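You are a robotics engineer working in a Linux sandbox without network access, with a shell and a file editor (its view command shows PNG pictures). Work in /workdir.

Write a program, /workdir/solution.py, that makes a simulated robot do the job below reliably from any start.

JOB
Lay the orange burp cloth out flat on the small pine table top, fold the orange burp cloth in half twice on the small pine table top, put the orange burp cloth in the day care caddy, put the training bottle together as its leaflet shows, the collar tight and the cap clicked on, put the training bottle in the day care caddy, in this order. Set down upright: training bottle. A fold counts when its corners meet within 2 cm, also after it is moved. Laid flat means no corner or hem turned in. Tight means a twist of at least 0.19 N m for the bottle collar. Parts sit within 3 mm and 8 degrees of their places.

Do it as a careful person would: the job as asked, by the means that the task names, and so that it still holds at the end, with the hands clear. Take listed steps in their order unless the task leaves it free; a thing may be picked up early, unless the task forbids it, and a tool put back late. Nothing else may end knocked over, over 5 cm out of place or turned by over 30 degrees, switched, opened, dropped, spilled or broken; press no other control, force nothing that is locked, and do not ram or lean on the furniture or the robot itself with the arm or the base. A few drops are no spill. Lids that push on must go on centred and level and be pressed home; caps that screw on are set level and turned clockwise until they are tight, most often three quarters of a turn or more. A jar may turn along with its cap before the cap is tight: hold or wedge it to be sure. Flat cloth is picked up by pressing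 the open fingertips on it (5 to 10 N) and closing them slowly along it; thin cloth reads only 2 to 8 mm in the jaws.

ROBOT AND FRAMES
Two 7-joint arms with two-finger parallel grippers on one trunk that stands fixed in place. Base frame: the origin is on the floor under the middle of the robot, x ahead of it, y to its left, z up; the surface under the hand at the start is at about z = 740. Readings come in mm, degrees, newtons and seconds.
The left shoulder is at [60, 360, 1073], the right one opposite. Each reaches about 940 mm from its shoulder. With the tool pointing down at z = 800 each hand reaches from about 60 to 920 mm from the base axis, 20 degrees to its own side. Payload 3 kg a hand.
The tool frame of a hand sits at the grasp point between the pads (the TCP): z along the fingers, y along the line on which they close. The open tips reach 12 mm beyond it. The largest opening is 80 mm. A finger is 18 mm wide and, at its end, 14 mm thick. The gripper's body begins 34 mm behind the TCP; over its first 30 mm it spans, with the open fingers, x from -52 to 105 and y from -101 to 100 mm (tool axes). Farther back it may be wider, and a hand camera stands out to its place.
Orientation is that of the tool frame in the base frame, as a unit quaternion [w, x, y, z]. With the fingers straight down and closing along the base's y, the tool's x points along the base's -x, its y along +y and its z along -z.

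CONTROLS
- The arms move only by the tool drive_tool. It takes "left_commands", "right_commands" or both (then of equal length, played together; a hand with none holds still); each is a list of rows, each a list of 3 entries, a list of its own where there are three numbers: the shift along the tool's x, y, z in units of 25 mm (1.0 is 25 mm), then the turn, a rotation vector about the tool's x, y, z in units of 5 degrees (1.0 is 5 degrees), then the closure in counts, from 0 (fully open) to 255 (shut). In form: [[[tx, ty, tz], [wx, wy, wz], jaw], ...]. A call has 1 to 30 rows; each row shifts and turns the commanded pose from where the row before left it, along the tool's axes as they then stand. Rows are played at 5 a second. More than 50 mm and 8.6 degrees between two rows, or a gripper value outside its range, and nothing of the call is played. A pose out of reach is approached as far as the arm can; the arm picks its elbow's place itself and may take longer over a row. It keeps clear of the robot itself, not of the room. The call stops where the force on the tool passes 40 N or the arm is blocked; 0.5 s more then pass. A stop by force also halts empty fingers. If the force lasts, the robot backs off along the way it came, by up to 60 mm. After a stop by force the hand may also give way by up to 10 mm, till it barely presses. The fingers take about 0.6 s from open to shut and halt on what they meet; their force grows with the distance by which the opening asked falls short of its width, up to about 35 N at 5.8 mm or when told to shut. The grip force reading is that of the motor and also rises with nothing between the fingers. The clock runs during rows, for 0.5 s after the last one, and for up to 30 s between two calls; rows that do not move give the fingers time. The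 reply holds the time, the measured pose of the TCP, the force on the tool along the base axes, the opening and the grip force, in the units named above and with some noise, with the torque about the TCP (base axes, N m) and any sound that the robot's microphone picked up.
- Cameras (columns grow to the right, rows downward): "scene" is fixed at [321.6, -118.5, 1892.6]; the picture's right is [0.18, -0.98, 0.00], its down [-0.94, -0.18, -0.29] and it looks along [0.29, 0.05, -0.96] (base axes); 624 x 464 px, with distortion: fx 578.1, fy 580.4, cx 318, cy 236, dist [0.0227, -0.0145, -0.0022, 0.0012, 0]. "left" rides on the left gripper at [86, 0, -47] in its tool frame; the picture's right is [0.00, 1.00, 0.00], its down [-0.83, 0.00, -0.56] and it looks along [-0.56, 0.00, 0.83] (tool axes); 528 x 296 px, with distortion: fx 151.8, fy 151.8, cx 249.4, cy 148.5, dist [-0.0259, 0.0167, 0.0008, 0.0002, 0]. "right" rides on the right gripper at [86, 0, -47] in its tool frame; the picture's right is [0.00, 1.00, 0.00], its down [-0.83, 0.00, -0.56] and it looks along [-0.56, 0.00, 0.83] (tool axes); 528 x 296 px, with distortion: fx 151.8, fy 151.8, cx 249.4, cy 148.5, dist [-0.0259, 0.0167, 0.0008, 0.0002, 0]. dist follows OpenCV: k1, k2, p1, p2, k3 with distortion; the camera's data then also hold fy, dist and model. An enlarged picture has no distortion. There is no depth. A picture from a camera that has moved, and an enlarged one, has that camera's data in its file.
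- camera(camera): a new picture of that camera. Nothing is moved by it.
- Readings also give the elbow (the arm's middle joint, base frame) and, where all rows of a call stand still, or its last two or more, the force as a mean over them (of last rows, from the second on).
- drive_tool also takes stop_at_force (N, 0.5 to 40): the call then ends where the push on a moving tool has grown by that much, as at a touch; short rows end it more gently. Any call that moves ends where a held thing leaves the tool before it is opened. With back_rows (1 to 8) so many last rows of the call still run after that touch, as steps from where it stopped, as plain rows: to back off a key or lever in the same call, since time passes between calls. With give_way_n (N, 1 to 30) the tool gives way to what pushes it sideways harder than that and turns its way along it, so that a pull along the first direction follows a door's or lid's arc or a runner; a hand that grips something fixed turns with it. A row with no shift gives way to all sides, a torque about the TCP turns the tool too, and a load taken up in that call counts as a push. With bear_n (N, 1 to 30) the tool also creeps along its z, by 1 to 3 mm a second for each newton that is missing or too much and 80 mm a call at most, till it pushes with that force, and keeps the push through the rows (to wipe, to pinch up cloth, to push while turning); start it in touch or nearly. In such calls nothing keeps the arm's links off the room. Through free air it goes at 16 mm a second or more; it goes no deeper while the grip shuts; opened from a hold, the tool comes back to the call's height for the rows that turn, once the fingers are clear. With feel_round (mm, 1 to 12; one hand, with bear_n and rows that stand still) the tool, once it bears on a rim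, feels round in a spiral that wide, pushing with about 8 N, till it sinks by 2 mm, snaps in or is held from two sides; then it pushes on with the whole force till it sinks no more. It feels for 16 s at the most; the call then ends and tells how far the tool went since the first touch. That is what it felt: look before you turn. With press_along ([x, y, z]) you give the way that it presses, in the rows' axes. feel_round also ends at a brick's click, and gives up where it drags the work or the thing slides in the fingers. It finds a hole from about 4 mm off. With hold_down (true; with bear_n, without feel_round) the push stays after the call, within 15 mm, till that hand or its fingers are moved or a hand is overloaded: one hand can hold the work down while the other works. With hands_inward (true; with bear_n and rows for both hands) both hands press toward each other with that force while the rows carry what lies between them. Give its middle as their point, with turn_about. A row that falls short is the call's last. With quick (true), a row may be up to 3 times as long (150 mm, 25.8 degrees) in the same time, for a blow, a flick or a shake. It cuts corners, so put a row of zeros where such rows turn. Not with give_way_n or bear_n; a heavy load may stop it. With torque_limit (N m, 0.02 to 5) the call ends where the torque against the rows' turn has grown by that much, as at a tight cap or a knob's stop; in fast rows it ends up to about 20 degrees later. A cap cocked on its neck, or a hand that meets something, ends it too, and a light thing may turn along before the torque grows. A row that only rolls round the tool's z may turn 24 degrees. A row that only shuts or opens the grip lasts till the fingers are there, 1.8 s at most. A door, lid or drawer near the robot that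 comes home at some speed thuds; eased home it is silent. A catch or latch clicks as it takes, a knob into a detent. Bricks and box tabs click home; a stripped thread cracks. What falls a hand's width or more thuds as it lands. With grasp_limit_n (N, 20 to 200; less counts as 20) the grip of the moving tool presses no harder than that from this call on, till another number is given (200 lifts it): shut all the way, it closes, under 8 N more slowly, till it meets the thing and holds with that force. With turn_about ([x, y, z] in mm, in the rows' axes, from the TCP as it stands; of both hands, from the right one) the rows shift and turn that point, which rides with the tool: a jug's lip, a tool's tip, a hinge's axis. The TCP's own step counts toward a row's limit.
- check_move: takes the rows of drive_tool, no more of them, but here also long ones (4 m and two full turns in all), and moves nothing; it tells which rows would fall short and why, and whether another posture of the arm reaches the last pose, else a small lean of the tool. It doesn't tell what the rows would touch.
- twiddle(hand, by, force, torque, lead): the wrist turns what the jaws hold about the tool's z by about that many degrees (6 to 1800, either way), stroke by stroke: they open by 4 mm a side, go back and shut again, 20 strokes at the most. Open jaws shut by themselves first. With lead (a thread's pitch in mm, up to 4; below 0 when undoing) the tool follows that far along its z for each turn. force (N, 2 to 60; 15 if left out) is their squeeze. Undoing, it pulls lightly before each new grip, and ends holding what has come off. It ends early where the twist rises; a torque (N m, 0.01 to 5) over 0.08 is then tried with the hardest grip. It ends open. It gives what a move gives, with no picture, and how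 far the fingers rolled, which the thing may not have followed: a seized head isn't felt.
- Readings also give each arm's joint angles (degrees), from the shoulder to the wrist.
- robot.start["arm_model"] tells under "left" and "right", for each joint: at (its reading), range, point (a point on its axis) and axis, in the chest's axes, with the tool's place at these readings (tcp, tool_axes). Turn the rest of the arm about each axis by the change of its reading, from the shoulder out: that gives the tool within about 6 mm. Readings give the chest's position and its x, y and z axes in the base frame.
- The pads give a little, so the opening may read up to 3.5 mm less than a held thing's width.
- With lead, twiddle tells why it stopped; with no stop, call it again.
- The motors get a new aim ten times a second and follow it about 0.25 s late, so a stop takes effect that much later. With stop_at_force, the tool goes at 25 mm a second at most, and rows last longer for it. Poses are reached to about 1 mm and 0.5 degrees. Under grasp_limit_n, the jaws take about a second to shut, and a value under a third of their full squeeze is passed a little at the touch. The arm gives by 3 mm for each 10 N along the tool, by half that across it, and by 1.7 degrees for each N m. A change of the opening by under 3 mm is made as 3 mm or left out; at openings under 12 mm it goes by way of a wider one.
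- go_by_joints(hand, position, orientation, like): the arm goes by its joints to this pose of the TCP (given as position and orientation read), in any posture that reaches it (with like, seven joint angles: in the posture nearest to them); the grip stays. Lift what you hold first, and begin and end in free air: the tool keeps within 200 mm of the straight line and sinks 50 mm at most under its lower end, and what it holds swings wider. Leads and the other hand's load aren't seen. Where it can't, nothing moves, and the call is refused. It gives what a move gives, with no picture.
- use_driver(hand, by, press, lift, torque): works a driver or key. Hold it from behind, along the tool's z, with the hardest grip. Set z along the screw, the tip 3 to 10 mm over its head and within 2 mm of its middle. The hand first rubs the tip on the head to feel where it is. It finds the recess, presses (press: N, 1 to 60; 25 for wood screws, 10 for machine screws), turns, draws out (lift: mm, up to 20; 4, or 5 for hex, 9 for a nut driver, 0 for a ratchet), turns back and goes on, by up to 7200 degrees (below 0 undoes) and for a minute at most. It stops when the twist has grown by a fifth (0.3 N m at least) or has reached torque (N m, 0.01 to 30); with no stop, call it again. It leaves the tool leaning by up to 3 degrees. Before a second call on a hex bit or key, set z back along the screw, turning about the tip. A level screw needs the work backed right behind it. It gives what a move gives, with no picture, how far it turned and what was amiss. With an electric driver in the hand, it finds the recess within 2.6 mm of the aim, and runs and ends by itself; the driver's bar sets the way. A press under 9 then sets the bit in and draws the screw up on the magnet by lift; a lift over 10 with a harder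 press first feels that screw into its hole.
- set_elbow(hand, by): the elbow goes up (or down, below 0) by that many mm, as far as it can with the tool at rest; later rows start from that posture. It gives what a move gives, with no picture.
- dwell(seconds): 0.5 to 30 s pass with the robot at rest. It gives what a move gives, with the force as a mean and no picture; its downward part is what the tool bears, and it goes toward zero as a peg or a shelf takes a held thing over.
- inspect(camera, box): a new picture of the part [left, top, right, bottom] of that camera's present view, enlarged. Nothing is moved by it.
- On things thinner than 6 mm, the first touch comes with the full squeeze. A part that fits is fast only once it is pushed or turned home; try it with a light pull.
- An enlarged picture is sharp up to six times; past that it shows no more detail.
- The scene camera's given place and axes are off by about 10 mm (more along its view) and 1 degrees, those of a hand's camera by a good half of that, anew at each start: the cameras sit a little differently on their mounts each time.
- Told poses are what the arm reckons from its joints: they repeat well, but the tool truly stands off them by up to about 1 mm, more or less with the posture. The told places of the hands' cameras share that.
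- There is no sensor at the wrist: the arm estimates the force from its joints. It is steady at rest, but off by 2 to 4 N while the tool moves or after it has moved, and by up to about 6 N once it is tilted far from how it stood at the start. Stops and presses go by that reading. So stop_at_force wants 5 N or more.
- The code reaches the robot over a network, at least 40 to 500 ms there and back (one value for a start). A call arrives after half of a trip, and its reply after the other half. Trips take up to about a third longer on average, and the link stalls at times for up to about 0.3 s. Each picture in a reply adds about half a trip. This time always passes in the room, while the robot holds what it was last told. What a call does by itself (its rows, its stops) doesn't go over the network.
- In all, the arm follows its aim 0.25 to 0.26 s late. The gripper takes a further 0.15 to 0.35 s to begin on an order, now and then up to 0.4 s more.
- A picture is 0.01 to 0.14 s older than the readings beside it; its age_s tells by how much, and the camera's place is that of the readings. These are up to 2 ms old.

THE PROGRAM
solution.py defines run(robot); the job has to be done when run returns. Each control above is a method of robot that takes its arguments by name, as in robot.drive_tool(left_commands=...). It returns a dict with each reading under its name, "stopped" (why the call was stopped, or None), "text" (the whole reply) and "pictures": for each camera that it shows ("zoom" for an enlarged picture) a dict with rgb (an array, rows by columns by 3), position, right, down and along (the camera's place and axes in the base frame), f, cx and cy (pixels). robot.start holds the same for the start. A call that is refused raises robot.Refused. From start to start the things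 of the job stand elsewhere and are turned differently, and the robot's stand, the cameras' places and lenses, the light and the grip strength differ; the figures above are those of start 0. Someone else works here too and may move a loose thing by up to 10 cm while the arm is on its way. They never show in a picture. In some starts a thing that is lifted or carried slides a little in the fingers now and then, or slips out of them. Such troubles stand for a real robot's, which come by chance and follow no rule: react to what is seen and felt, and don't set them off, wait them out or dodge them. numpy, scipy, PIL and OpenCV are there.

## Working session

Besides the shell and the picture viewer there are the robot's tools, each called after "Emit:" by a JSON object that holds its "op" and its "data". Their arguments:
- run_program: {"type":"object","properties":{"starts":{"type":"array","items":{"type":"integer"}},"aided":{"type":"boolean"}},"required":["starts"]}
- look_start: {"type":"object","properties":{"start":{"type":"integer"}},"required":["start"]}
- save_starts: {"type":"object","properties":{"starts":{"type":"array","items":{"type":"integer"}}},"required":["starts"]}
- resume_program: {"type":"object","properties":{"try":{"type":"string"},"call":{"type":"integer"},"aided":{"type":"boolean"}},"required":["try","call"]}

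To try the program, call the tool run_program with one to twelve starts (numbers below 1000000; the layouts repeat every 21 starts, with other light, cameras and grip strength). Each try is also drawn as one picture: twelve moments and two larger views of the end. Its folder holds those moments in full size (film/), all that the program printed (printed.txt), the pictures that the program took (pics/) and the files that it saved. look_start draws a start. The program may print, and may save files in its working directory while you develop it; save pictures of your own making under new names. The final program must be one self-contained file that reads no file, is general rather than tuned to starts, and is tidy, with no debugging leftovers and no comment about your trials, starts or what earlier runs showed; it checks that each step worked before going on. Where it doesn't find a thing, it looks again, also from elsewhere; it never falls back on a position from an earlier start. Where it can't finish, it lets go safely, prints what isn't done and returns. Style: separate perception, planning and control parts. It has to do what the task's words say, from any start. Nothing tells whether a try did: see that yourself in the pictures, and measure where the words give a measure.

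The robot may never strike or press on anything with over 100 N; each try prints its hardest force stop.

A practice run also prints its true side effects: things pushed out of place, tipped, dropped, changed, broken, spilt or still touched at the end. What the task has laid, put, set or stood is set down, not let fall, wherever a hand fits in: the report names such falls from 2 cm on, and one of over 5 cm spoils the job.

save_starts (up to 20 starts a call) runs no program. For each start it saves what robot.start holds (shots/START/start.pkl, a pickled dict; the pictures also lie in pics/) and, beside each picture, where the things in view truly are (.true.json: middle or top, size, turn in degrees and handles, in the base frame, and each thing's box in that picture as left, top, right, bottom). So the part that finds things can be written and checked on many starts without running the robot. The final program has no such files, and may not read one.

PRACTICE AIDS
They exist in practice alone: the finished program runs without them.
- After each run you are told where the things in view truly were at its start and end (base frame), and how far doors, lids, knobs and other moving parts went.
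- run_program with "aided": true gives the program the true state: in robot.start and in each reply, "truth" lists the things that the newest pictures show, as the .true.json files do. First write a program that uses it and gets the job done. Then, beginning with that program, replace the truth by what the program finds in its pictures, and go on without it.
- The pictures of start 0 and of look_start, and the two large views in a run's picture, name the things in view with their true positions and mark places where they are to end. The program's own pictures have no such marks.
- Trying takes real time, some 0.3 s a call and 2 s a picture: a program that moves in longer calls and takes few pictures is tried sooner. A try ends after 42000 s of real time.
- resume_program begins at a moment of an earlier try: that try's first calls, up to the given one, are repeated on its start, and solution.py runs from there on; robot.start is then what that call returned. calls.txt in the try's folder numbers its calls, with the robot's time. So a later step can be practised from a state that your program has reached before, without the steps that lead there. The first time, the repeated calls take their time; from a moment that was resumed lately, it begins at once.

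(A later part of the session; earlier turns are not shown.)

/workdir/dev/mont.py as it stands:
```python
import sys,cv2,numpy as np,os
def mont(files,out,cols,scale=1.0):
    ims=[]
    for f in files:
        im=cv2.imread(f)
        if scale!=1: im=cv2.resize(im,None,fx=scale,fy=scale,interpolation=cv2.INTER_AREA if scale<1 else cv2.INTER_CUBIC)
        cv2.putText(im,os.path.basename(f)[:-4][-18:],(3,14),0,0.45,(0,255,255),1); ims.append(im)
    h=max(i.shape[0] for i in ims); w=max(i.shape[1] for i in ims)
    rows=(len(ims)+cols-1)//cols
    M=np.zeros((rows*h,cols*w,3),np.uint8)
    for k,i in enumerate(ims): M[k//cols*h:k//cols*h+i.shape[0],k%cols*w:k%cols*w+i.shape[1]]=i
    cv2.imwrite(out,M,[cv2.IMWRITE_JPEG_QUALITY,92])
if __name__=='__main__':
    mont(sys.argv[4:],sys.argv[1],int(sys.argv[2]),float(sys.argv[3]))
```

View /workdir/view/a.jpg

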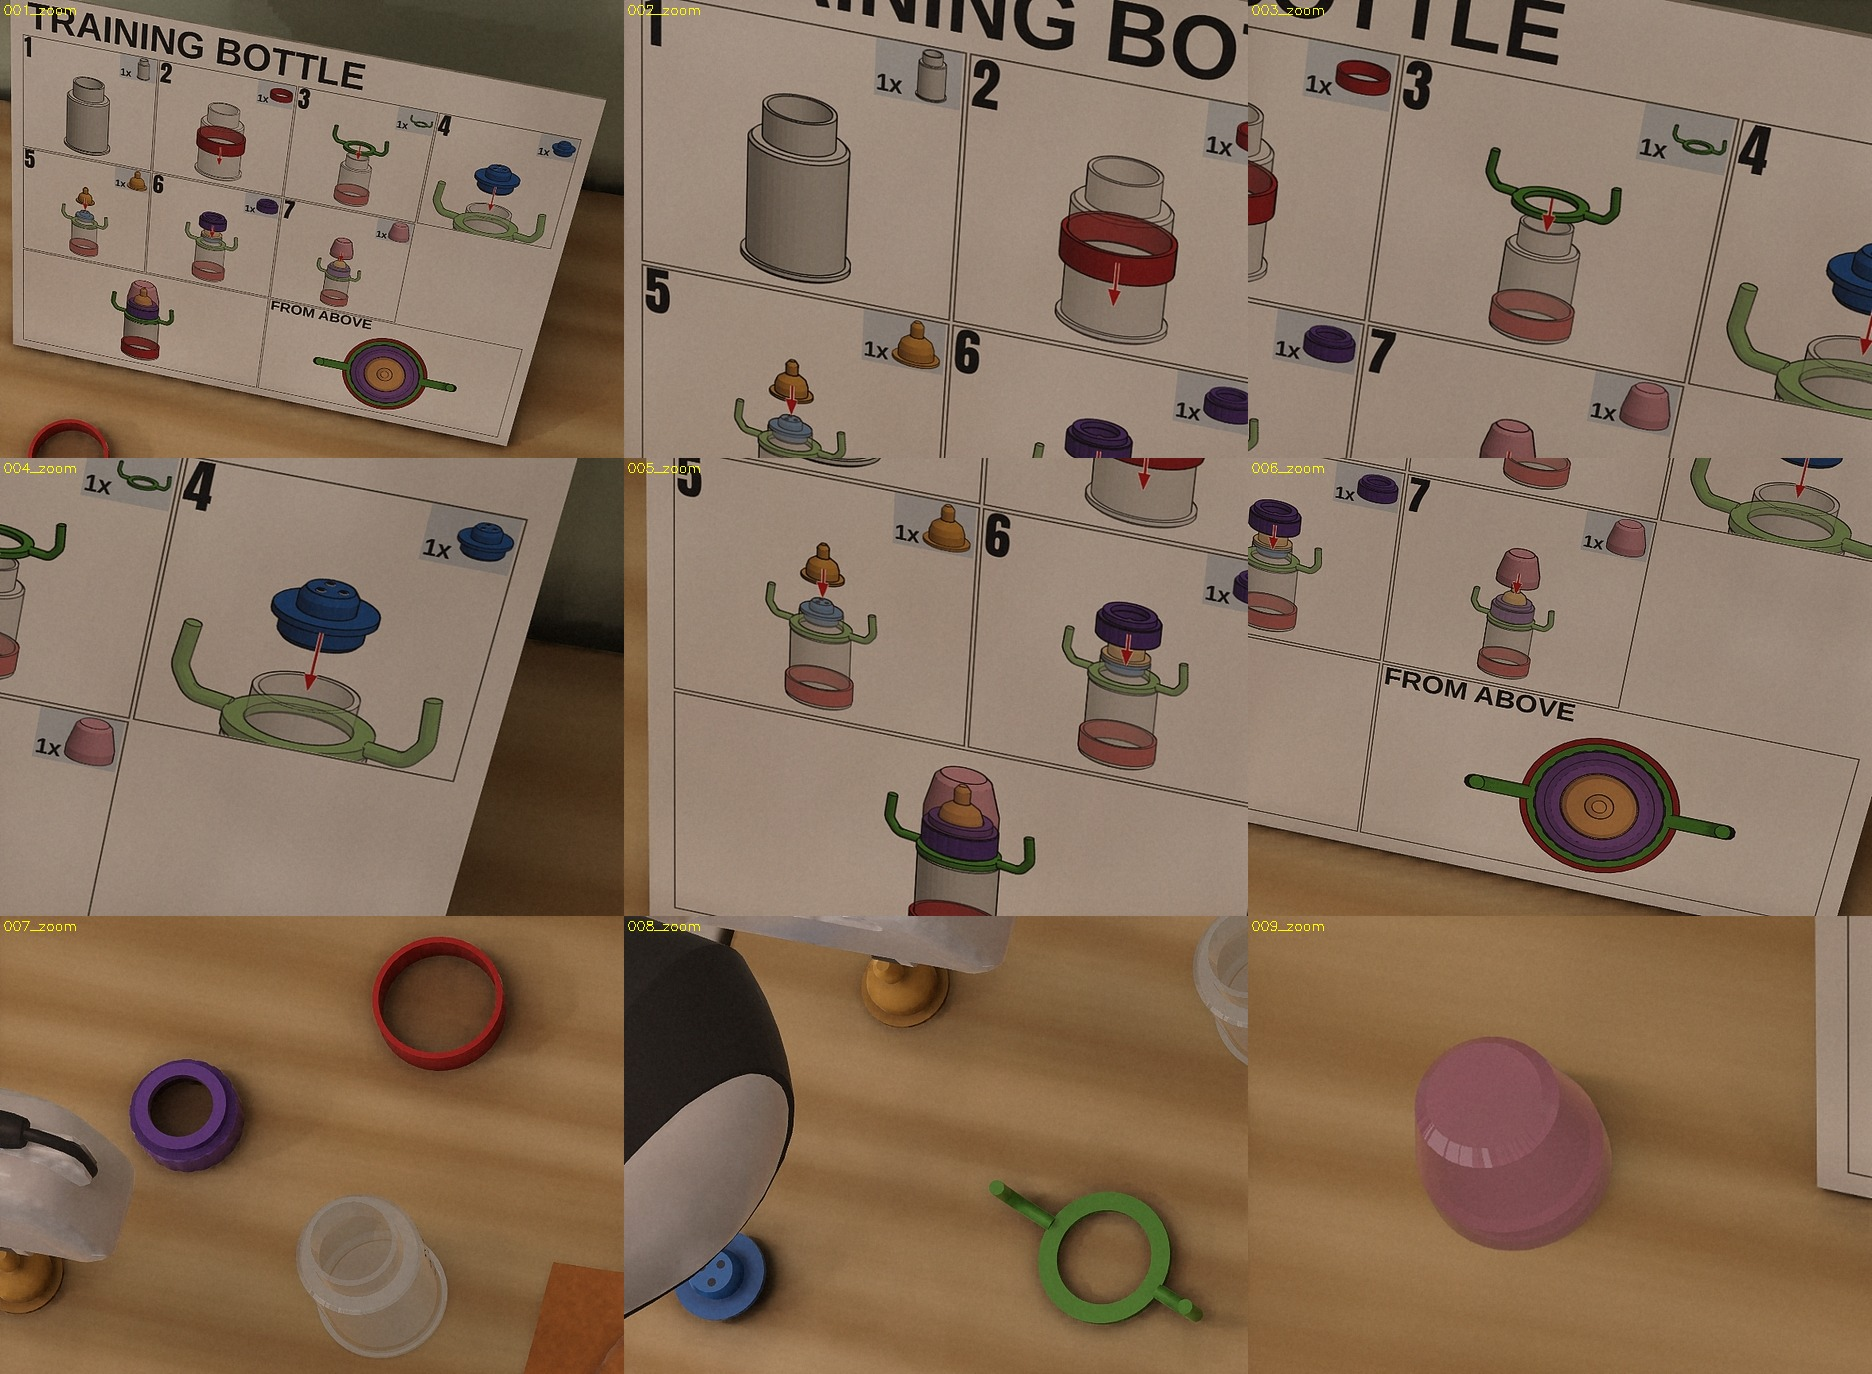

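```bash
cd /workdir; cat > dev/lib0.py <<'E'
import numpy as np, cv2, time, pickle
from scipy.spatial.transform import Rotation as Rot
np.set_printoptions(precision=2,suppress=True,linewidth=200)
def down(yaw=0.0,pitch=0.0):
    R0=np.diag([-1.,1,-1])
    return Rot.from_euler('z',yaw,degrees=True).as_matrix()@Rot.from_euler('y',-pitch,degrees=True).as_matrix()@R0
def jaw(w): return float(np.clip(255*(1-w/80.0),0,255))
def project(pic,P):
    P=np.atleast_2d(P)-pic['position']
    x=P@pic['right'];y=P@pic['down'];z=P@pic['along']
    x=x/z;y=y/z
    if 'dist' in pic:
        k1,k2,p1,p2,k3=pic['dist'];r=x*x+y*y;g=1+k1*r+k2*r*r+k3*r**3
        x,y=x*g+2*p1*x*y+p2*(r+2*x*x),y*g+p1*(r+2*y*y)+2*p2*x*y
    return np.stack([pic['f']*x+pic['cx'],pic.get('fy',pic['f'])*y+pic['cy']],1)
class Bot:
    def __init__(s,robot):
        s.r=robot;s.last=dict(robot.start);s.jaw={h:(0 if s.last[h+'_width']>79 else 255) for h in('left','right')};s.truth={};s.upd(robot.start);s.t0=time.time()
    def upd(s,r):
        s.last.update(r)
        for t in r.get('truth',[]) or []: s.truth[t['name']]=t
        return r
    def pose(s,h):
        q=s.last[h+'_orientation'];return np.array(s.last[h+'_position'],float),Rot.from_quat([q[1],q[2],q[3],q[0]]).as_matrix()
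    def rows(s,h,way,step=40,turn=8,n=None):
        p,R=s.pose(h);rows=[]
        for P,Q in way:
            P=p if P is None else np.array(P,float);Q=R if Q is None else Q
            w=Rot.from_matrix(R.T@Q).as_rotvec()
            k=n or max(1,int(np.ceil(np.linalg.norm(P-p)/step)),int(np.ceil(np.degrees(np.linalg.norm(w))/turn)))
            d=(P-p)/k;dR=Rot.from_rotvec(w/k).as_matrix()
            for i in range(k):
                rows.append([(R.T@d/25).tolist(),(np.degrees(w/k)/5).tolist(),s.jaw[h]]);R=R@dR
            p=P
        return rows
    def drive(s,tag='',quiet=False,**kw):
        r=s.upd(s.r.drive_tool(**kw))
        if not quiet or r['stopped']:
            for h in('left','right'):
                if h+'_commands' in kw: s.show(h,tag,r)
        return r
    def show(s,h,tag,r):
        extra=[l for l in r['text'].split('\n') if not l.startswith(('left_','right_','time','chest','left joints','right joints'))]
        print(f"[{r.get('time')} /{time.time()-s.t0:.0f}] {tag} {h} p={r[h+'_position']} F={r[h+'_force']} T={r[h+'_ft_torque']} w={r[h+'_width']} g={r[h+'_grasp_force']} {extra or ''}",flush=True)
    def go(s,h,P=None,Q=None,step=40,tag='go',quiet=True,turn=8,**kw):
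        return s.path(h,[(P,Q)],step,tag,quiet,turn,**kw)
    def path(s,h,way,step=40,tag='go',quiet=True,turn=8,**kw):
        rows=s.rows(h,way,step,turn)
        for i in range(0,len(rows),30):
            r=s.drive(tag,quiet,**{h+'_commands':rows[i:i+30]},**kw)
            if r['stopped']: break
        return r
    def rel(s,h,d,step=40,**kw): return s.go(h,s.pose(h)[0]+np.array(d,float),None,step,**kw)
    def grip(s,h,w,n=2,**kw):
        s.jaw[h]=jaw(w);return s.drive('grip',**{h+'_commands':[[[0,0,0],[0,0,0],s.jaw[h]]]*n},**kw)
    def both(s,L,R,step=40,tag='both',quiet=True,**kw):
        for (a,b) in zip(L,R):
            n=max(len(s.rows('left',[a],step)),len(s.rows('right',[b],step)))
            l=s.rows('left',[a],n=n);r=s.rows('right',[b],n=n)
            for i in range(0,n,30):
                o=s.drive(tag,quiet,left_commands=l[i:i+30],right_commands=r[i:i+30],**kw)
                if o['stopped']: return o
        return o
    def cam(s,c):
        r=s.upd(s.r.camera(camera=c));return r['pictures'][c]
    def zoom(s,c,box):
        r=s.upd(s.r.inspect(camera=c,box=[int(round(b)) for b in box]));return r['pictures']['zoom']
    def zoom_at(s,c,pic,P,half):
        u,v=project(pic,P)[0];z=(np.array(P)-pic['position'])@pic['along'];H,W=pic['rgb'].shape[:2]
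        hv=pic['f']*half/z;hu=hv*W/H
        return s.zoom(c,[max(0,u-hu),max(0,v-hv),min(W,u+hu),min(H,v+hv)])
    def tell(s,*names):
        for n in names:
            t=s.truth.get(n);print('   TRUTH',{k:v for k,v in t.items() if k not in('box','corners')} if t else (n,None),flush=True)
E
cat > solution.py <<'E'
import sys; sys.path.insert(0,'/workdir/dev')
from lib0 import *
def run(robot):
    b=Bot(robot); sc=robot.start['pictures']['scene']
    for n,hf in [('training bottle',60),('name band',35),('handle ring',50),('air vent',25),('bottle nipple',30),('bottle collar',30),('travel cap',35)]:
        b.tell(n); b.zoom_at('scene',sc,b.truth[n]['centre'],hf)
    for yaw in (0,90):
        b.go('left',[620,250,900],down(yaw),quiet=False)
        b.zoom_at('scene',sc,[620,250,980],140)
        b.zoom_at('scene',sc,[620,250,920],50)
    b.cam('left')
E
```

```text
(no output)
```

Emit:
{"op": "run_program", "data": {"starts": [19], "aided": true}}

```text
start 19: the program ran to its end; ended at 7 s after 14 calls; force stops 0; side effects: none; picture: runs/004_start19/film.png
truly, at the start (base frame, mm): orange burp cloth middle [588.0, -46.0, 751.0], its own corners [[495.0, -147.0, 741.0], [732.0, -209.0, 746.0], [683.0, 58.0, 741.0], [444.0, 118.0, 743.0]], 60% lying open; small pine table top top [710.0, -82.0, 740.0], turned 90.0 degrees; day caddy top [570.0, -395.0, 744.0], turned -90.0 degrees; training bottle middle [528.0, 190.0, 789.0], turned -166.0 degrees; name band middle [654.0, 95.0, 749.0], turned 82.0 degrees; handle ring middle [398.0, 199.0, 757.0], turned -121.0 degrees; air vent middle [493.0, 342.0, 751.0], turned -48.0 degrees; bottle nipple middle [623.0, 209.0, 758.0], turned -128.0 degrees; bottle collar middle [608.0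, 298.0, 752.0], turned 83.0 degrees; travel cap middle [765.0, 359.0, 761.0], turned 167.0 degrees; day care caddy middle [570.0, -395.0, 770.0], turned -90.0 degrees; lemon bar middle [500.0, 483.0, 754.0], turned -89.0 degrees; chocolate chip blondie middle [610.0, 483.0, 754.0], turned -93.0 degrees; small baking sheet middle [555.0, 520.0, 746.0], turned -90.0 degrees; fudge brownie middle [500.0, 558.0, 754.0], turned -87.0 degrees; raspberry bar middle [610.0, 558.0, 754.0], turned -91.0 degrees
truly, at the end (base frame, mm): orange burp cloth middle [588.0, -46.0, 751.0], its own corners [[495.0, -147.0, 741.0], [732.0, -209.0, 746.0], [683.0, 58.0, 741.0], [444.0, 118.0, 743.0]], 60% lying open; small pine table top top [710.0, -82.0, 740.0], turned 90.0 degrees; day caddy top [570.0, -395.0, 744.0], turned -90.0 degrees; training bottle middle [528.0, 190.0, 789.0], turned -166.0 degrees; name band middle [654.0, 95.0, 749.0], turned 82.0 degrees; handle ring middle [398.0, 199.0, 757.0], turned -121.0 degrees; air vent middle [493.0, 342.0, 751.0], turned -48.0 degrees; bottle nipple middle [623.0, 209.0, 758.0], turned -128.0 degrees; bottle collar middle [608.0, 298.0, 752.0], turned 83.0 degrees; travel cap middle [765.0, 359.0, 761.0], turned 167.0 degrees; chocolate chip blondie middle [610.0, 483.0, 754.0], turned -93.0 degrees; lemon bar middle [500.0, 483.0, 754.0], turned -89.0 degrees; day care caddy middle [570.0, -395.0, 770.0], turned -90.0 degrees; small baking sheet middle [555.0, 520.0, 746.0], turned -90.0 degrees; raspberry bar middle [610.0, 558.0, 754.0], turned -91.0 degrees; fudge brownie middle [500.0, 558.0, 754.0], turned -87.0 degrees
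   TRUTH {'name': 'training bottle', 'centre': [528.0, 190.0, 789.0], 'size': [64.0, 64.0, 98.0], 'yaw': -166.0, 'tilt': 0, 'foot_top_z': [740.0, 838.0]}
   TRUTH {'name': 'name band', 'centre': [654.0, 95.0, 749.0], 'size': [65.0, 65.0, 18.0], 'yaw': 82.0, 'tilt': 0, 'foot_top_z': [740.0, 758.0]}
   TRUTH {'name': 'handle ring', 'centre': [398.0, 199.0, 757.0], 'size': [115.0, 60.0, 34.0], 'yaw': -121.0, 'tilt': 0, 'foot_top_z': [740.0, 774.0]}
   TRUTH {'name': 'air vent', 'centre': [493.0, 342.0, 751.0], 'size': [41.0, 41.0, 22.0], 'yaw': -48.0, 'tilt': 0, 'foot_top_z': [740.0, 762.0]}
   TRUTH {'name': 'bottle nipple', 'centre': [623.0, 209.0, 758.0], 'size': [41.0, 41.0, 37.0], 'yaw': -128.0, 'tilt': 0, 'foot_top_z': [740.0, 777.0]}
   TRUTH {'name': 'bottle collar', 'centre': [608.0, 298.0, 752.0], 'size': [54.0, 54.0, 24.0], 'yaw': 83.0, 'tilt': 0, 'foot_top_z': [740.0, 764.0]}
   TRUTH {'name': 'travel cap', 'centre': [765.0, 359.0, 761.0], 'size': [53.0, 53.0, 43.0], 'yaw': 167.0, 'tilt': 0, 'foot_top_z': [740.0, 783.0]}
[3.0 /8] go left p=[619.8, 248.9, 900.0] F=[-0.2, -0.6, 1.3] T=[0.12, -0.04, 0.02] w=80.0 g=0.0 
[6.5 /13] go left p=[620.1, 250.4, 899.9] F=[1.1, 0.3, 0.7] T=[-0.04, 0.07, 0.08] w=80.0 g=0.2
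```

```bash
cd /workdir; ls runs/004_start19/pics/*.png; python3 dev/mont.py view/a.jpg 3 1 $(ls runs/004_start19/pics/*.png | grep -v 000_)
```

```text
runs/004_start19/pics/000_left.png
runs/004_start19/pics/000_right.png
runs/004_start19/pics/000_scene.png
runs/004_start19/pics/001_zoom.png
runs/004_start19/pics/002_zoom.png
runs/004_start19/pics/003_zoom.png
runs/004_start19/pics/004_zoom.png
runs/004_start19/pics/005_zoom.png
runs/004_start19/pics/006_zoom.png
runs/004_start19/pics/007_zoom.png
runs/004_start19/pics/009_zoom.png
runs/004_start19/pics/010_zoom.png
runs/004_start19/pics/013_zoom.png
runs/004_start19/pics/014_zoom.png
runs/004_start19/pics/015_left.png
```

View /workdir/view/a.jpg

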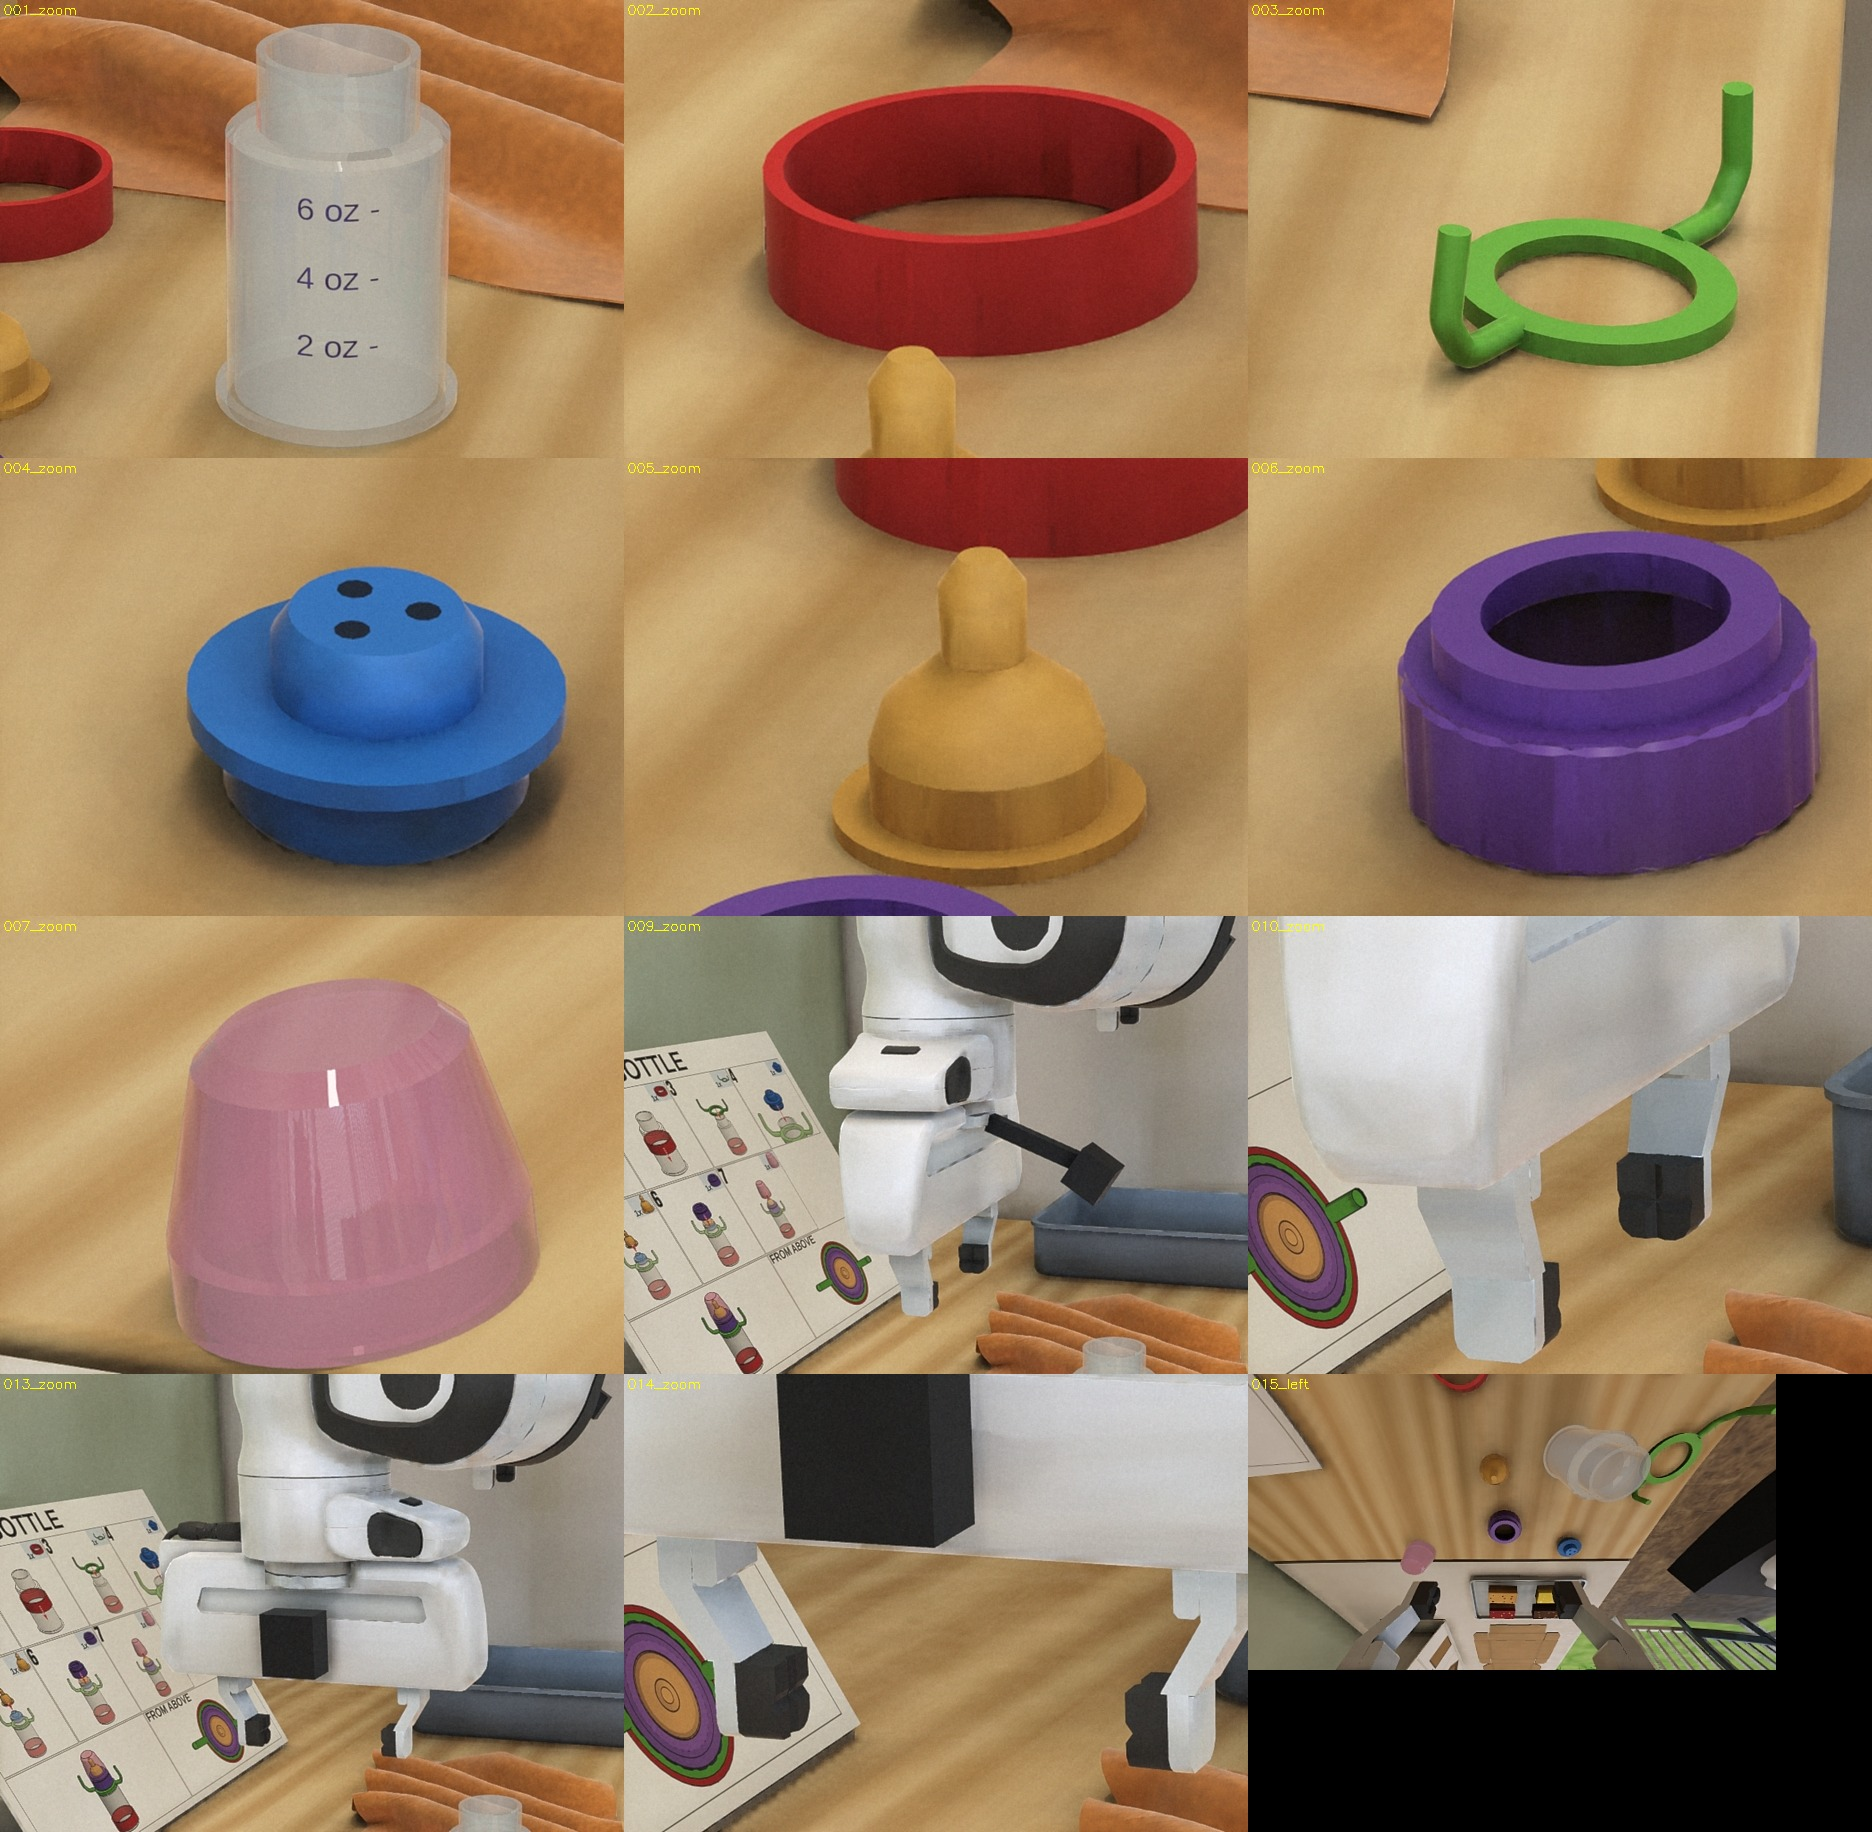

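```bash
cd /workdir; cat > solution.py <<'E'
import sys; sys.path.insert(0,'/workdir/dev')
from lib0 import *
def run(robot):
    b=Bot(robot); sc=robot.start['pictures']['scene']; h='left'
    B=np.array(b.truth['training bottle']['centre'][:2])
    def snap(*n):
        b.zoom_at('scene',sc,[*B,815],90); b.tell('training bottle',*n)
    def pick(n,tip,w,yaw=0,lim=20):
        c=b.truth[n]['centre']
        b.jaw[h]=jaw(w)
        b.path(h,[([*b.pose(h)[0][:2],930],None),([c[0],c[1],930],down(yaw)),([c[0],c[1],800],down(yaw))])
        b.go(h,[c[0],c[1],752+tip],down(yaw),15,tag='at '+n,quiet=False)
        b.grip(h,0,grasp_limit_n=lim)
        b.go(h,[c[0],c[1],930],down(yaw),30,quiet=False)
        b.cam(h)
    def over(z,yaw=0):
        b.go(h,[*B,930],down(yaw)); b.go(h,[*B,z],down(yaw),20,quiet=False); b.go(h,[*B,z],down(yaw),20,quiet=False)
    pick('name band',11,80)
    over(868)
    snap('name band')
    b.go(h,[*B,795],down(0),5,quiet=False,stop_at_force=6)
    snap('name band')
    b.grip(h,80); b.rel(h,[0,0,100]); snap('name band')
    y=b.truth['handle ring']['yaw']; y=(y+90)%180-90
    pick('handle ring',1,80,y)
    over(858); snap('handle ring')
    b.go(h,[*B,826],down(0),4,quiet=False,stop_at_force=6); snap('handle ring')
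    b.grip(h,80); b.rel(h,[0,0,100]); snap('handle ring')
    pick('air vent',13.5,50)
    over(870); snap('air vent')
    b.go(h,[*B,845],down(0),4,quiet=False,stop_at_force=6); snap('air vent')
    b.grip(h,50); b.rel(h,[0,0,80]); snap('air vent')
    pick('bottle nipple',4,56)
    over(874); snap('bottle nipple')
    b.go(h,[*B,850],down(0),4,quiet=False,stop_at_force=6); snap('bottle nipple')
    b.grip(h,56); b.rel(h,[0,0,80]); snap('bottle nipple')
    pick('bottle collar',10,80,lim=200)
    over(905); snap('bottle collar')
    b.go(h,[*B,840],down(0),4,quiet=False,stop_at_force=6); snap('bottle collar')
E
```

```text
(no output)
```

Emit:
{"op": "run_program", "data": {"starts": [19], "aided": true}}

```text
start 19: the program ran to its end; ended at 92 s after 67 calls; force stops 3, the hardest at 79 N; side effects: tb collar is still touched; tb bottle was dropped, not set down; training bottle was let fall 5 cm into its place; picture: runs/005_start19/film.png
truly, at the start (base frame, mm): orange burp cloth middle [588.0, -46.0, 751.0], its own corners [[495.0, -147.0, 741.0], [732.0, -209.0, 746.0], [683.0, 58.0, 741.0], [444.0, 118.0, 743.0]], 60% lying open; small pine table top top [710.0, -82.0, 740.0], turned 90.0 degrees; day caddy top [570.0, -395.0, 744.0], turned -90.0 degrees; training bottle middle [528.0, 190.0, 789.0], turned -166.0 degrees; name band middle [654.0, 95.0, 749.0], turned 82.0 degrees; handle ring middle [398.0, 199.0, 757.0], turned -121.0 degrees; air vent middle [493.0, 342.0, 751.0], turned -48.0 degrees; bottle nipple middle [623.0, 209.0, 758.0], turned -128.0 degrees; bottle collar middle [608.0, 298.0, 752.0], turned 83.0 degrees; travel cap middle [765.0, 359.0, 761.0], turned 167.0 degrees; day care caddy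 middle [570.0, -395.0, 770.0], turned -90.0 degrees; lemon bar middle [500.0, 483.0, 754.0], turned -89.0 degrees; chocolate chip blondie middle [610.0, 483.0, 754.0], turned -93.0 degrees; small baking sheet middle [555.0, 520.0, 746.0], turned -90.0 degrees; fudge brownie middle [500.0, 558.0, 754.0], turned -87.0 degrees; raspberry bar middle [610.0, 558.0, 754.0], turned -91.0 degrees
truly, at the end (base frame, mm): orange burp cloth middle [588.0, -46.0, 751.0], its own corners [[495.0, -147.0, 741.0], [732.0, -209.0, 746.0], [683.0, 58.0, 741.0], [444.0, 118.0, 743.0]], 60% lying open; small pine table top top [710.0, -82.0, 740.0], turned 90.0 degrees; day caddy top [570.0, -395.0, 744.0], turned -90.0 degrees; training bottle middle [679.0, 134.0, 770.0], turned -142.0 degrees; name band middle [658.0, 162.0, 772.0], turned 34.0 degrees; handle ring middle [713.0, 92.0, 765.0], turned -143.0 degrees; air vent middle [498.0, 347.0, 751.0], turned -57.0 degrees; bottle nipple middle [623.0, 210.0, 758.0], turned -128.0 degrees; bottle collar middle [529.0, 190.0, 831.0], turned 83.0 degrees; travel cap middle [765.0, 359.0, 761.0], turned 167.0 degrees; lemon bar middle [500.0, 483.0, 754.0], turned -89.0 degrees; day care caddy middle [570.0, -395.0, 770.0], turned -90.0 degrees; chocolate chip blondie middle [610.0, 483.0, 754.0], turned -93.0 degrees; small baking sheet middle [555.0, 520.0, 746.0], turned -90.0 degrees; fudge brownie middle [500.0, 558.0, 754.0], turned -87.0 degrees; raspberry bar middle [610.0, 558.0, 754.0], turned -91.0 degrees
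raining bottle', 'centre': [624.0, 209.0, 826.0], 'size': [64.0, 64.0, 98.0], 'yaw': -171.0, 'tilt': 0, 'foot_top_z': [777.0, 875.0]}
   TRUTH {'name': 'bottle nipple', 'centre': [623.0, 209.0, 758.0], 'size': [41.0, 41.0, 37.0], 'yaw': -128.0, 'tilt': 0, 'foot_top_z': [740.0, 777.0]}
[73.8 /153] grip left p=[528.4, 190.6, 849.1] F=[0.5, 1.7, 2.0] T=[-0.15, -0.07, 0.05] w=55.8 g=0.1 ['stops so far: 2, the hardest at 71 N']
   TRUTH {'name': 'training bottle', 'centre': [624.0, 209.0, 826.0], 'size': [64.0, 64.0, 98.0], 'yaw': -171.0, 'tilt': 0, 'foot_top_z': [777.0, 875.0]}
   TRUTH {'name': 'bottle nipple', 'centre': [623.0, 209.0, 758.0], 'size': [41.0, 41.0, 37.0], 'yaw': -128.0, 'tilt': 0, 'foot_top_z': [740.0, 777.0]}
[77.9 /160] go left p=[609.5, 299.2, 842.4] F=[-0.1, 1.0, 3.0] T=[-0.19, -0.09, 0.04] w=79.8 g=0.0 ['stops so far: 3, the hardest at 79 N', 'stopped in row 9 (left hand): the force on the tool passed its limit at 79 N (the readings are from after the stop); the commanded pose is now the measured one']
[79.7 /167] at bottle collar left p=[606.8, 297.7, 760.6] F=[0.1, 1.3, 2.3] T=[-0.19, -0.03, 0.2] w=79.8 g=0.0 ['stops so far: 3, the hardest at 79 N']
[81.7 /171] grip left p=[606.6, 297.7, 760.6] F=[0.1, 1.3, 2.2] T=[-0.19, -0.03, 0.2] w=52.8 g=36.0 ['stops so far: 3, the hardest at 79 N']
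[83.6 /175] go left p=[608.7, 298.3, 930.1] F=[-0.4, -0.1, 0.4] T=[-0.04, -0.1, 0.12] w=52.8 g=36.0 ['stops so far: 3, the hardest at 79 N']
[86.3 /181] go left p=[527.2, 190.0, 904.2] F=[-0.7, 1.2, 1.7] T=[-0.14, -0.08, 0.06] w=52.8 g=36.1 ['stops so far: 3, the hardest at 79 N']
[87.1 /182] go left p=[528.7, 190.0, 905.6] F=[-0.2, -0.1, 1.0] T=[0.03, 0.0, 0.05] w=52.8 g=35.7 ['stops so far: 3, the hardest at 79 N']
   TRUTH {'name': 'training bottle', 'centre': [679.0, 134.0, 770.0], 'size': [64.0, 64.0, 98.0], 'yaw': -142.0, 'tilt': 92, 'foot_top_z': [732.0, 808.0]}
   TRUTH {'name': 'bottle collar', 'centre': [530.0, 190.0, 897.0], 'size': [54.0, 54.0, 24.0], 'yaw': 84.0, 'tilt': 1, 'foot_top_z': [885.0, 910.0]}
[91.3 /192] go left p=[528.0, 190.0, 839.5] F=[-0.5, 0.7, 1.8] T=[-0.07, -0.03, 0.2] w=52.8 g=35.9 ['stops so far: 3, the hardest at 79 N']
   TRUTH {'name': 'training bottle', 'centre': [679.0, 134.0, 770.0], 'size': [64.0, 64.0, 98.0], 'yaw': -142.0, 'tilt': 92, 'foot_top_z': [732.0, 808.0]}
   TRUTH {'name': 'bottle collar', 'centre': [529.0, 190.0, 831.0], 'size': [54.0, 54.0, 24.0], 'yaw': 83.0, 'tilt': 0, 'foot_top_z': [819.0, 843.0]}
```

```bash
cd /workdir; cut -c1-330 runs/005_start19/printed.txt | head -50; python3 dev/mont.py view/a.jpg 5 0.6 $(ls runs/005_start19/pics/*zoom.png | head -10)
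```

```text
[4.8 /5] at name band left p=[654.0, 95.1, 762.8] F=[0.2, 0.9, 1.4] T=[-0.26, 0.2, 0.07] w=80.0 g=0.2 
[6.7 /8] grip left p=[653.8, 95.2, 762.9] F=[-0.4, 0.5, 0.8] T=[-0.19, -0.09, 0.04] w=64.0 g=17.3 
[8.7 /13] go left p=[655.0, 95.5, 929.5] F=[0.6, 0.5, 0.7] T=[-0.2, -0.01, -0.1] w=64.0 g=17.6 
[11.9 /20] go left p=[528.7, 190.1, 867.9] F=[-0.2, 1.1, 2.3] T=[-0.14, -0.03, -0.16] w=64.0 g=17.6 
[12.7 /22] go left p=[527.4, 189.6, 868.2] F=[-0.2, 0.3, 1.8] T=[-0.04, -0.09, -0.06] w=64.0 g=17.3 
   TRUTH {'name': 'training bottle', 'centre': [528.0, 190.0, 789.0], 'size': [64.0, 64.0, 98.0], 'yaw': -166.0, 'tilt': 0, 'foot_top_z': [740.0, 838.0]}
   TRUTH {'name': 'name band', 'centre': [528.0, 190.0, 854.0], 'size': [65.0, 65.0, 18.0], 'yaw': 82.0, 'tilt': 0, 'foot_top_z': [845.0, 863.0]}
[16.6 /30] go left p=[528.2, 189.7, 804.5] F=[-0.7, 1.1, 0.6] T=[-0.23, 0.0, -0.08] w=64.0 g=17.4 ["stopped in row 15 (left hand): the force on the tool changed by as much as was asked; the commanded pose now lies on the row's line, as far along as the tool got"]
   TRUTH {'name': 'training bottle', 'centre': [528.0, 190.0, 789.0], 'size': [64.0, 64.0, 98.0], 'yaw': -166.0, 'tilt': 0, 'foot_top_z': [740.0, 838.0]}
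   TRUTH {'name': 'name band', 'centre': [528.0, 190.0, 790.0], 'size': [65.0, 65.0, 18.0], 'yaw': 82.0, 'tilt': 0, 'foot_top_z': [781.0, 800.0]}
[18.1 /34] grip left p=[528.2, 189.7, 804.5] F=[-0.8, 1.0, 0.6] T=[-0.23, -0.01, -0.08] w=80.0 g=0.0 
   TRUTH {'name': 'training bottle', 'centre': [528.0, 190.0, 789.0], 'size': [64.0, 64.0, 98.0], 'yaw': -166.0, 'tilt': 0, 'foot_top_z': [740.0, 838.0]}
   TRUTH {'name': 'name band', 'centre': [528.0, 190.0, 754.0], 'size': [65.0, 65.0, 18.0], 'yaw': 82.0, 'tilt': 0, 'foot_top_z': [745.0, 763.0]}
[24.2 /42] at handle ring left p=[398.3, 199.2, 753.3] F=[-0.1, 0.7, 2.5] T=[-0.16, 0.0, 0.04] w=80.0 g=0.0 
[26.5 /45] grip left p=[398.4, 199.3, 752.8] F=[0.0, 1.1, 2.0] T=[-0.07, 0.0, 0.12] w=59.0 g=21.3 
[28.3 /49] go left p=[396.1, 199.2, 930.4] F=[-0.2, 0.9, 0.7] T=[-0.14, -0.23, 0.04] w=59.0 g=21.5 
[32.2 /57] go left p=[528.7, 189.9, 857.9] F=[-0.7, 0.3, 0.4] T=[-0.13, -0.1, 0.18] w=59.0 g=21.1 
[33.1 /59] go left p=[528.7, 189.8, 858.8] F=[-0.4, 0.5, 1.2] T=[-0.13, -0.01, 0.07] w=59.0 g=21.0 
   TRUTH {'name': 'training bottle', 'centre': [528.0, 190.0, 789.0], 'size': [64.0, 64.0, 98.0], 'yaw': -166.0, 'tilt': 0, 'foot_top_z': [740.0, 838.0]}
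   TRUTH {'name': 'handle ring', 'centre': [528.0, 190.0, 863.0], 'size': [115.0, 60.0, 34.0], 'yaw': -179.0, 'tilt': 0, 'foot_top_z': [846.0, 881.0]}
[35.9 /66] go left p=[528.3, 190.1, 830.7] F=[0.1, 0.2, 1.5] T=[-0.06, 0.05, 0.16] w=59.0 g=21.1 ["stopped in row 9 (left hand): the force on the tool changed by as much as was asked; the commanded pose now lies on the row's line, as far along as the tool got"]
   TRUTH {'name': 'training bottle', 'centre': [528.0, 190.0, 789.0], 'size': [64.0, 64.0, 98.0], 'yaw': -166.0, 'tilt': 0, 'foot_top_z': [740.0, 838.0]}
   TRUTH {'name': 'handle ring', 'centre': [528.0, 190.0, 835.0], 'size': [115.0, 60.0, 34.0], 'yaw': -179.0, 'tilt': 0, 'foot_top_z': [818.0, 852.0]}
[37.3 /70] grip left p=[527.0, 189.9, 830.7] F=[0.0, 0.7, 1.2] T=[-0.13, 0.07, 0.04] w=80.0 g=0.3 
   TRUTH {'name': 'training bottle', 'centre': [528.0, 190.0, 789.0], 'size': [64.0, 64.0, 98.0], 'yaw': -166.0, 'tilt': 0, 'foot_top_z': [740.0, 838.0]}
   TRUTH {'name': 'handle ring', 'centre': [528.0, 190.0, 835.0], 'size': [115.0, 60.0, 34.0], 'yaw': -179.0, 'tilt': 0, 'foot_top_z': [818.0, 852.0]}
[43.6 /77] at air vent left p=[492.9, 342.3, 765.0] F=[0.7, 0.4, 1.3] T=[-0.14, 0.09, -0.1] w=50.0 g=0.1 
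[45.5 /80] grip left p=[492.9, 342.4, 764.9] F=[0.6, 0.5, 1.1] T=[-0.15, 0.08, -0.1] w=39.2 g=21.2 
[46.4 /81] go left p=[493.1, 342.0, 807.2] F=[-0.2, 0.0, 0.7] T=[0.1, -0.09, -0.11] w=25.0 g=0.1 ['stopped in row 2 (left hand): the held thing left the tool; the commanded pose is now the measured one']
[49.7 /86] go left p=[527.7, 190.7, 869.2] F=[-0.2, 1.0, 1.8] T=[-0.09, -0.12, -0.03] w=0.0 g=23.2 
[50.5 /87] go left p=[528.1, 189.7, 870.5] F=[-0.4, 1.6, 0.1] T=[-0.24, -0.14, 0.05] w=0.0 g=23.0 
   TRUTH {'name': 'training bottle', 'centre': [528.0, 190.0, 789.0], 'size': [64.0, 64.0, 98.0], 'yaw': -166.0, 'tilt': 0, 'foot_top_z': [740.0, 838.0]}
   TRUTH {'name': 'air vent', 'centre': [498.0, 347.0, 751.0], 'size': [41.0, 41.0, 22.0], 'yaw': -57.0, 'tilt': 0, 'foot_top_z': [740.0, 762.0]}
[52.8 /90] go left p=[527.8, 190.0, 844.8] F=[0.5, 1.0, 1.2] T=[-0.21, 0.22, 0.11] w=0.0 g=23.0 
   TRUTH {'name': 'training bottle', 'centre': [528.0, 190.0, 789.0], 'size': [64.0, 64.0, 98.0], 'yaw': -166.0, 'tilt': 0, 'foot_top_z': [740.0, 838.0]}
   TRUTH {'name': 'air vent', 'centre': [498.0, 347.0, 751.0], 'size': [41.0, 41.0, 22.0], 'yaw': -57.0, 'tilt': 0, 'foot_top_z': [740.0, 762.0]}
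[58.8 /110] grip left p=[528.2, 190.1, 844.8] F=[-0.5, 0.6, 2.4] T=[-0.19, 0.05, 0.12] w=5.0 g=0.1 
   TRUTH {'name': 'training bottle', 'centre': [528.0, 190.0, 869.0], 'size': [64.0, 64.0, 98.0], 'yaw': -167.0, 'tilt': 0, 'foot_top_z': [820.0, 918.0]}
   TRUTH {'name': 'air vent', 'centre': [498.0, 347.0, 751.0], 'size': [41.0, 41.0, 22.0], 'yaw': -57.0, 'tilt': 0, 'foot_top_z': [740.0, 762.0]}
[62.1 /124] go left p=[623.8, 208.9, 881.0] F=[0.7, 0.5, 0.6] T=[-0.25, 0.02, 0.04] w=4.0 g=0.1 ['stops so far: 1, the hardest at 71 N', 'stopped in row 7 (left hand): the force on the tool passed its limit at 71 N (the readings are from after the stop); the commanded pose is now the measured one']
[63.3 /130] at bottle nipple left p=[626.3, 209.7, 866.8] F=[0.0, 0.0, 0.7] T=[-0.09, -0.05, 0.17] w=1.0 g=0.1 ['stops so far: 2, the hardest at 71 N', 'stopped in row 3 (left hand): the force on the tool passed its limit at 54 N (the readings are from after the stop); the commanded pose is now the measured one']
[64.8 /138] grip left p=[626.3, 209.6, 867.0] F=[-0.6, 0.2, 1.8] T=[-0.11, -0.16, -0.04] w=0.0 g=28.0 ['stops so far: 2, the hardest at 71 N']
[66.0 /142] go left p=[622.7, 208.5, 929.6] F=[-0.3, 0.1, 0.4] T=[0.0, 0.04, 0.11] w=0.0 g=28.3 ['stops so far: 2, the hardest at 71 N']
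[68.8 /146] go left p=[527.7, 190.0, 873.4] F=[0.0, 0.1, 1.6] T=[-0.07, -0.08, 0.02] w=0.0 g=27.8 ['stops so far: 2, the hardest at 71 N']
[69.7 /147] go left p=[528.1, 190.2, 874.4] F=[-0.7, 0.4, 0.9] T=[-0.06, -0.16, 0.01] w=0.0 g=27.6 ['stops so far: 2, the hardest at 71 N']
   TRUTH {'name': 'training bottle', 'centre': [624.0, 209.0, 826.0], 'size': [64.0, 64.0, 98.0], 'yaw': -171.0, 'tilt': 0, 'foot_top_z': [777.0, 875.0]}
   TRUTH {'name': 'bottle nipple', 'centre': [623.0, 209.0, 758.0], 'size': [41.0, 41.0, 37.0], 'yaw': -128.0, 'tilt': 0, 'foot_top_z': [740.0, 777.0]}
[71.9 /150] go left p=[528.5, 190.4, 849.4] F=[0.4, 1.7, 2.1] T=[-0.16, -0.07, 0.04] w=0.0 g=27.6 ['stops so far: 2, the hardest at 71 N']
   TRUTH {'name': 'training bottle', 'centre': [624.0, 209.0, 826.0], 'size': [64.0, 64.0, 98.0], 'yaw': -171.0, 'tilt': 0, 'foot_top_z': [777.0, 875.0]}
   TRUTH {'name': 'bottle nipple', 'centre': [623.0, 209.0, 758.0], 'size': [41.0, 41.0, 37.0], 'yaw': -128.0, 'tilt': 0, 'foot_top_z': [740.0, 777.0]}
```

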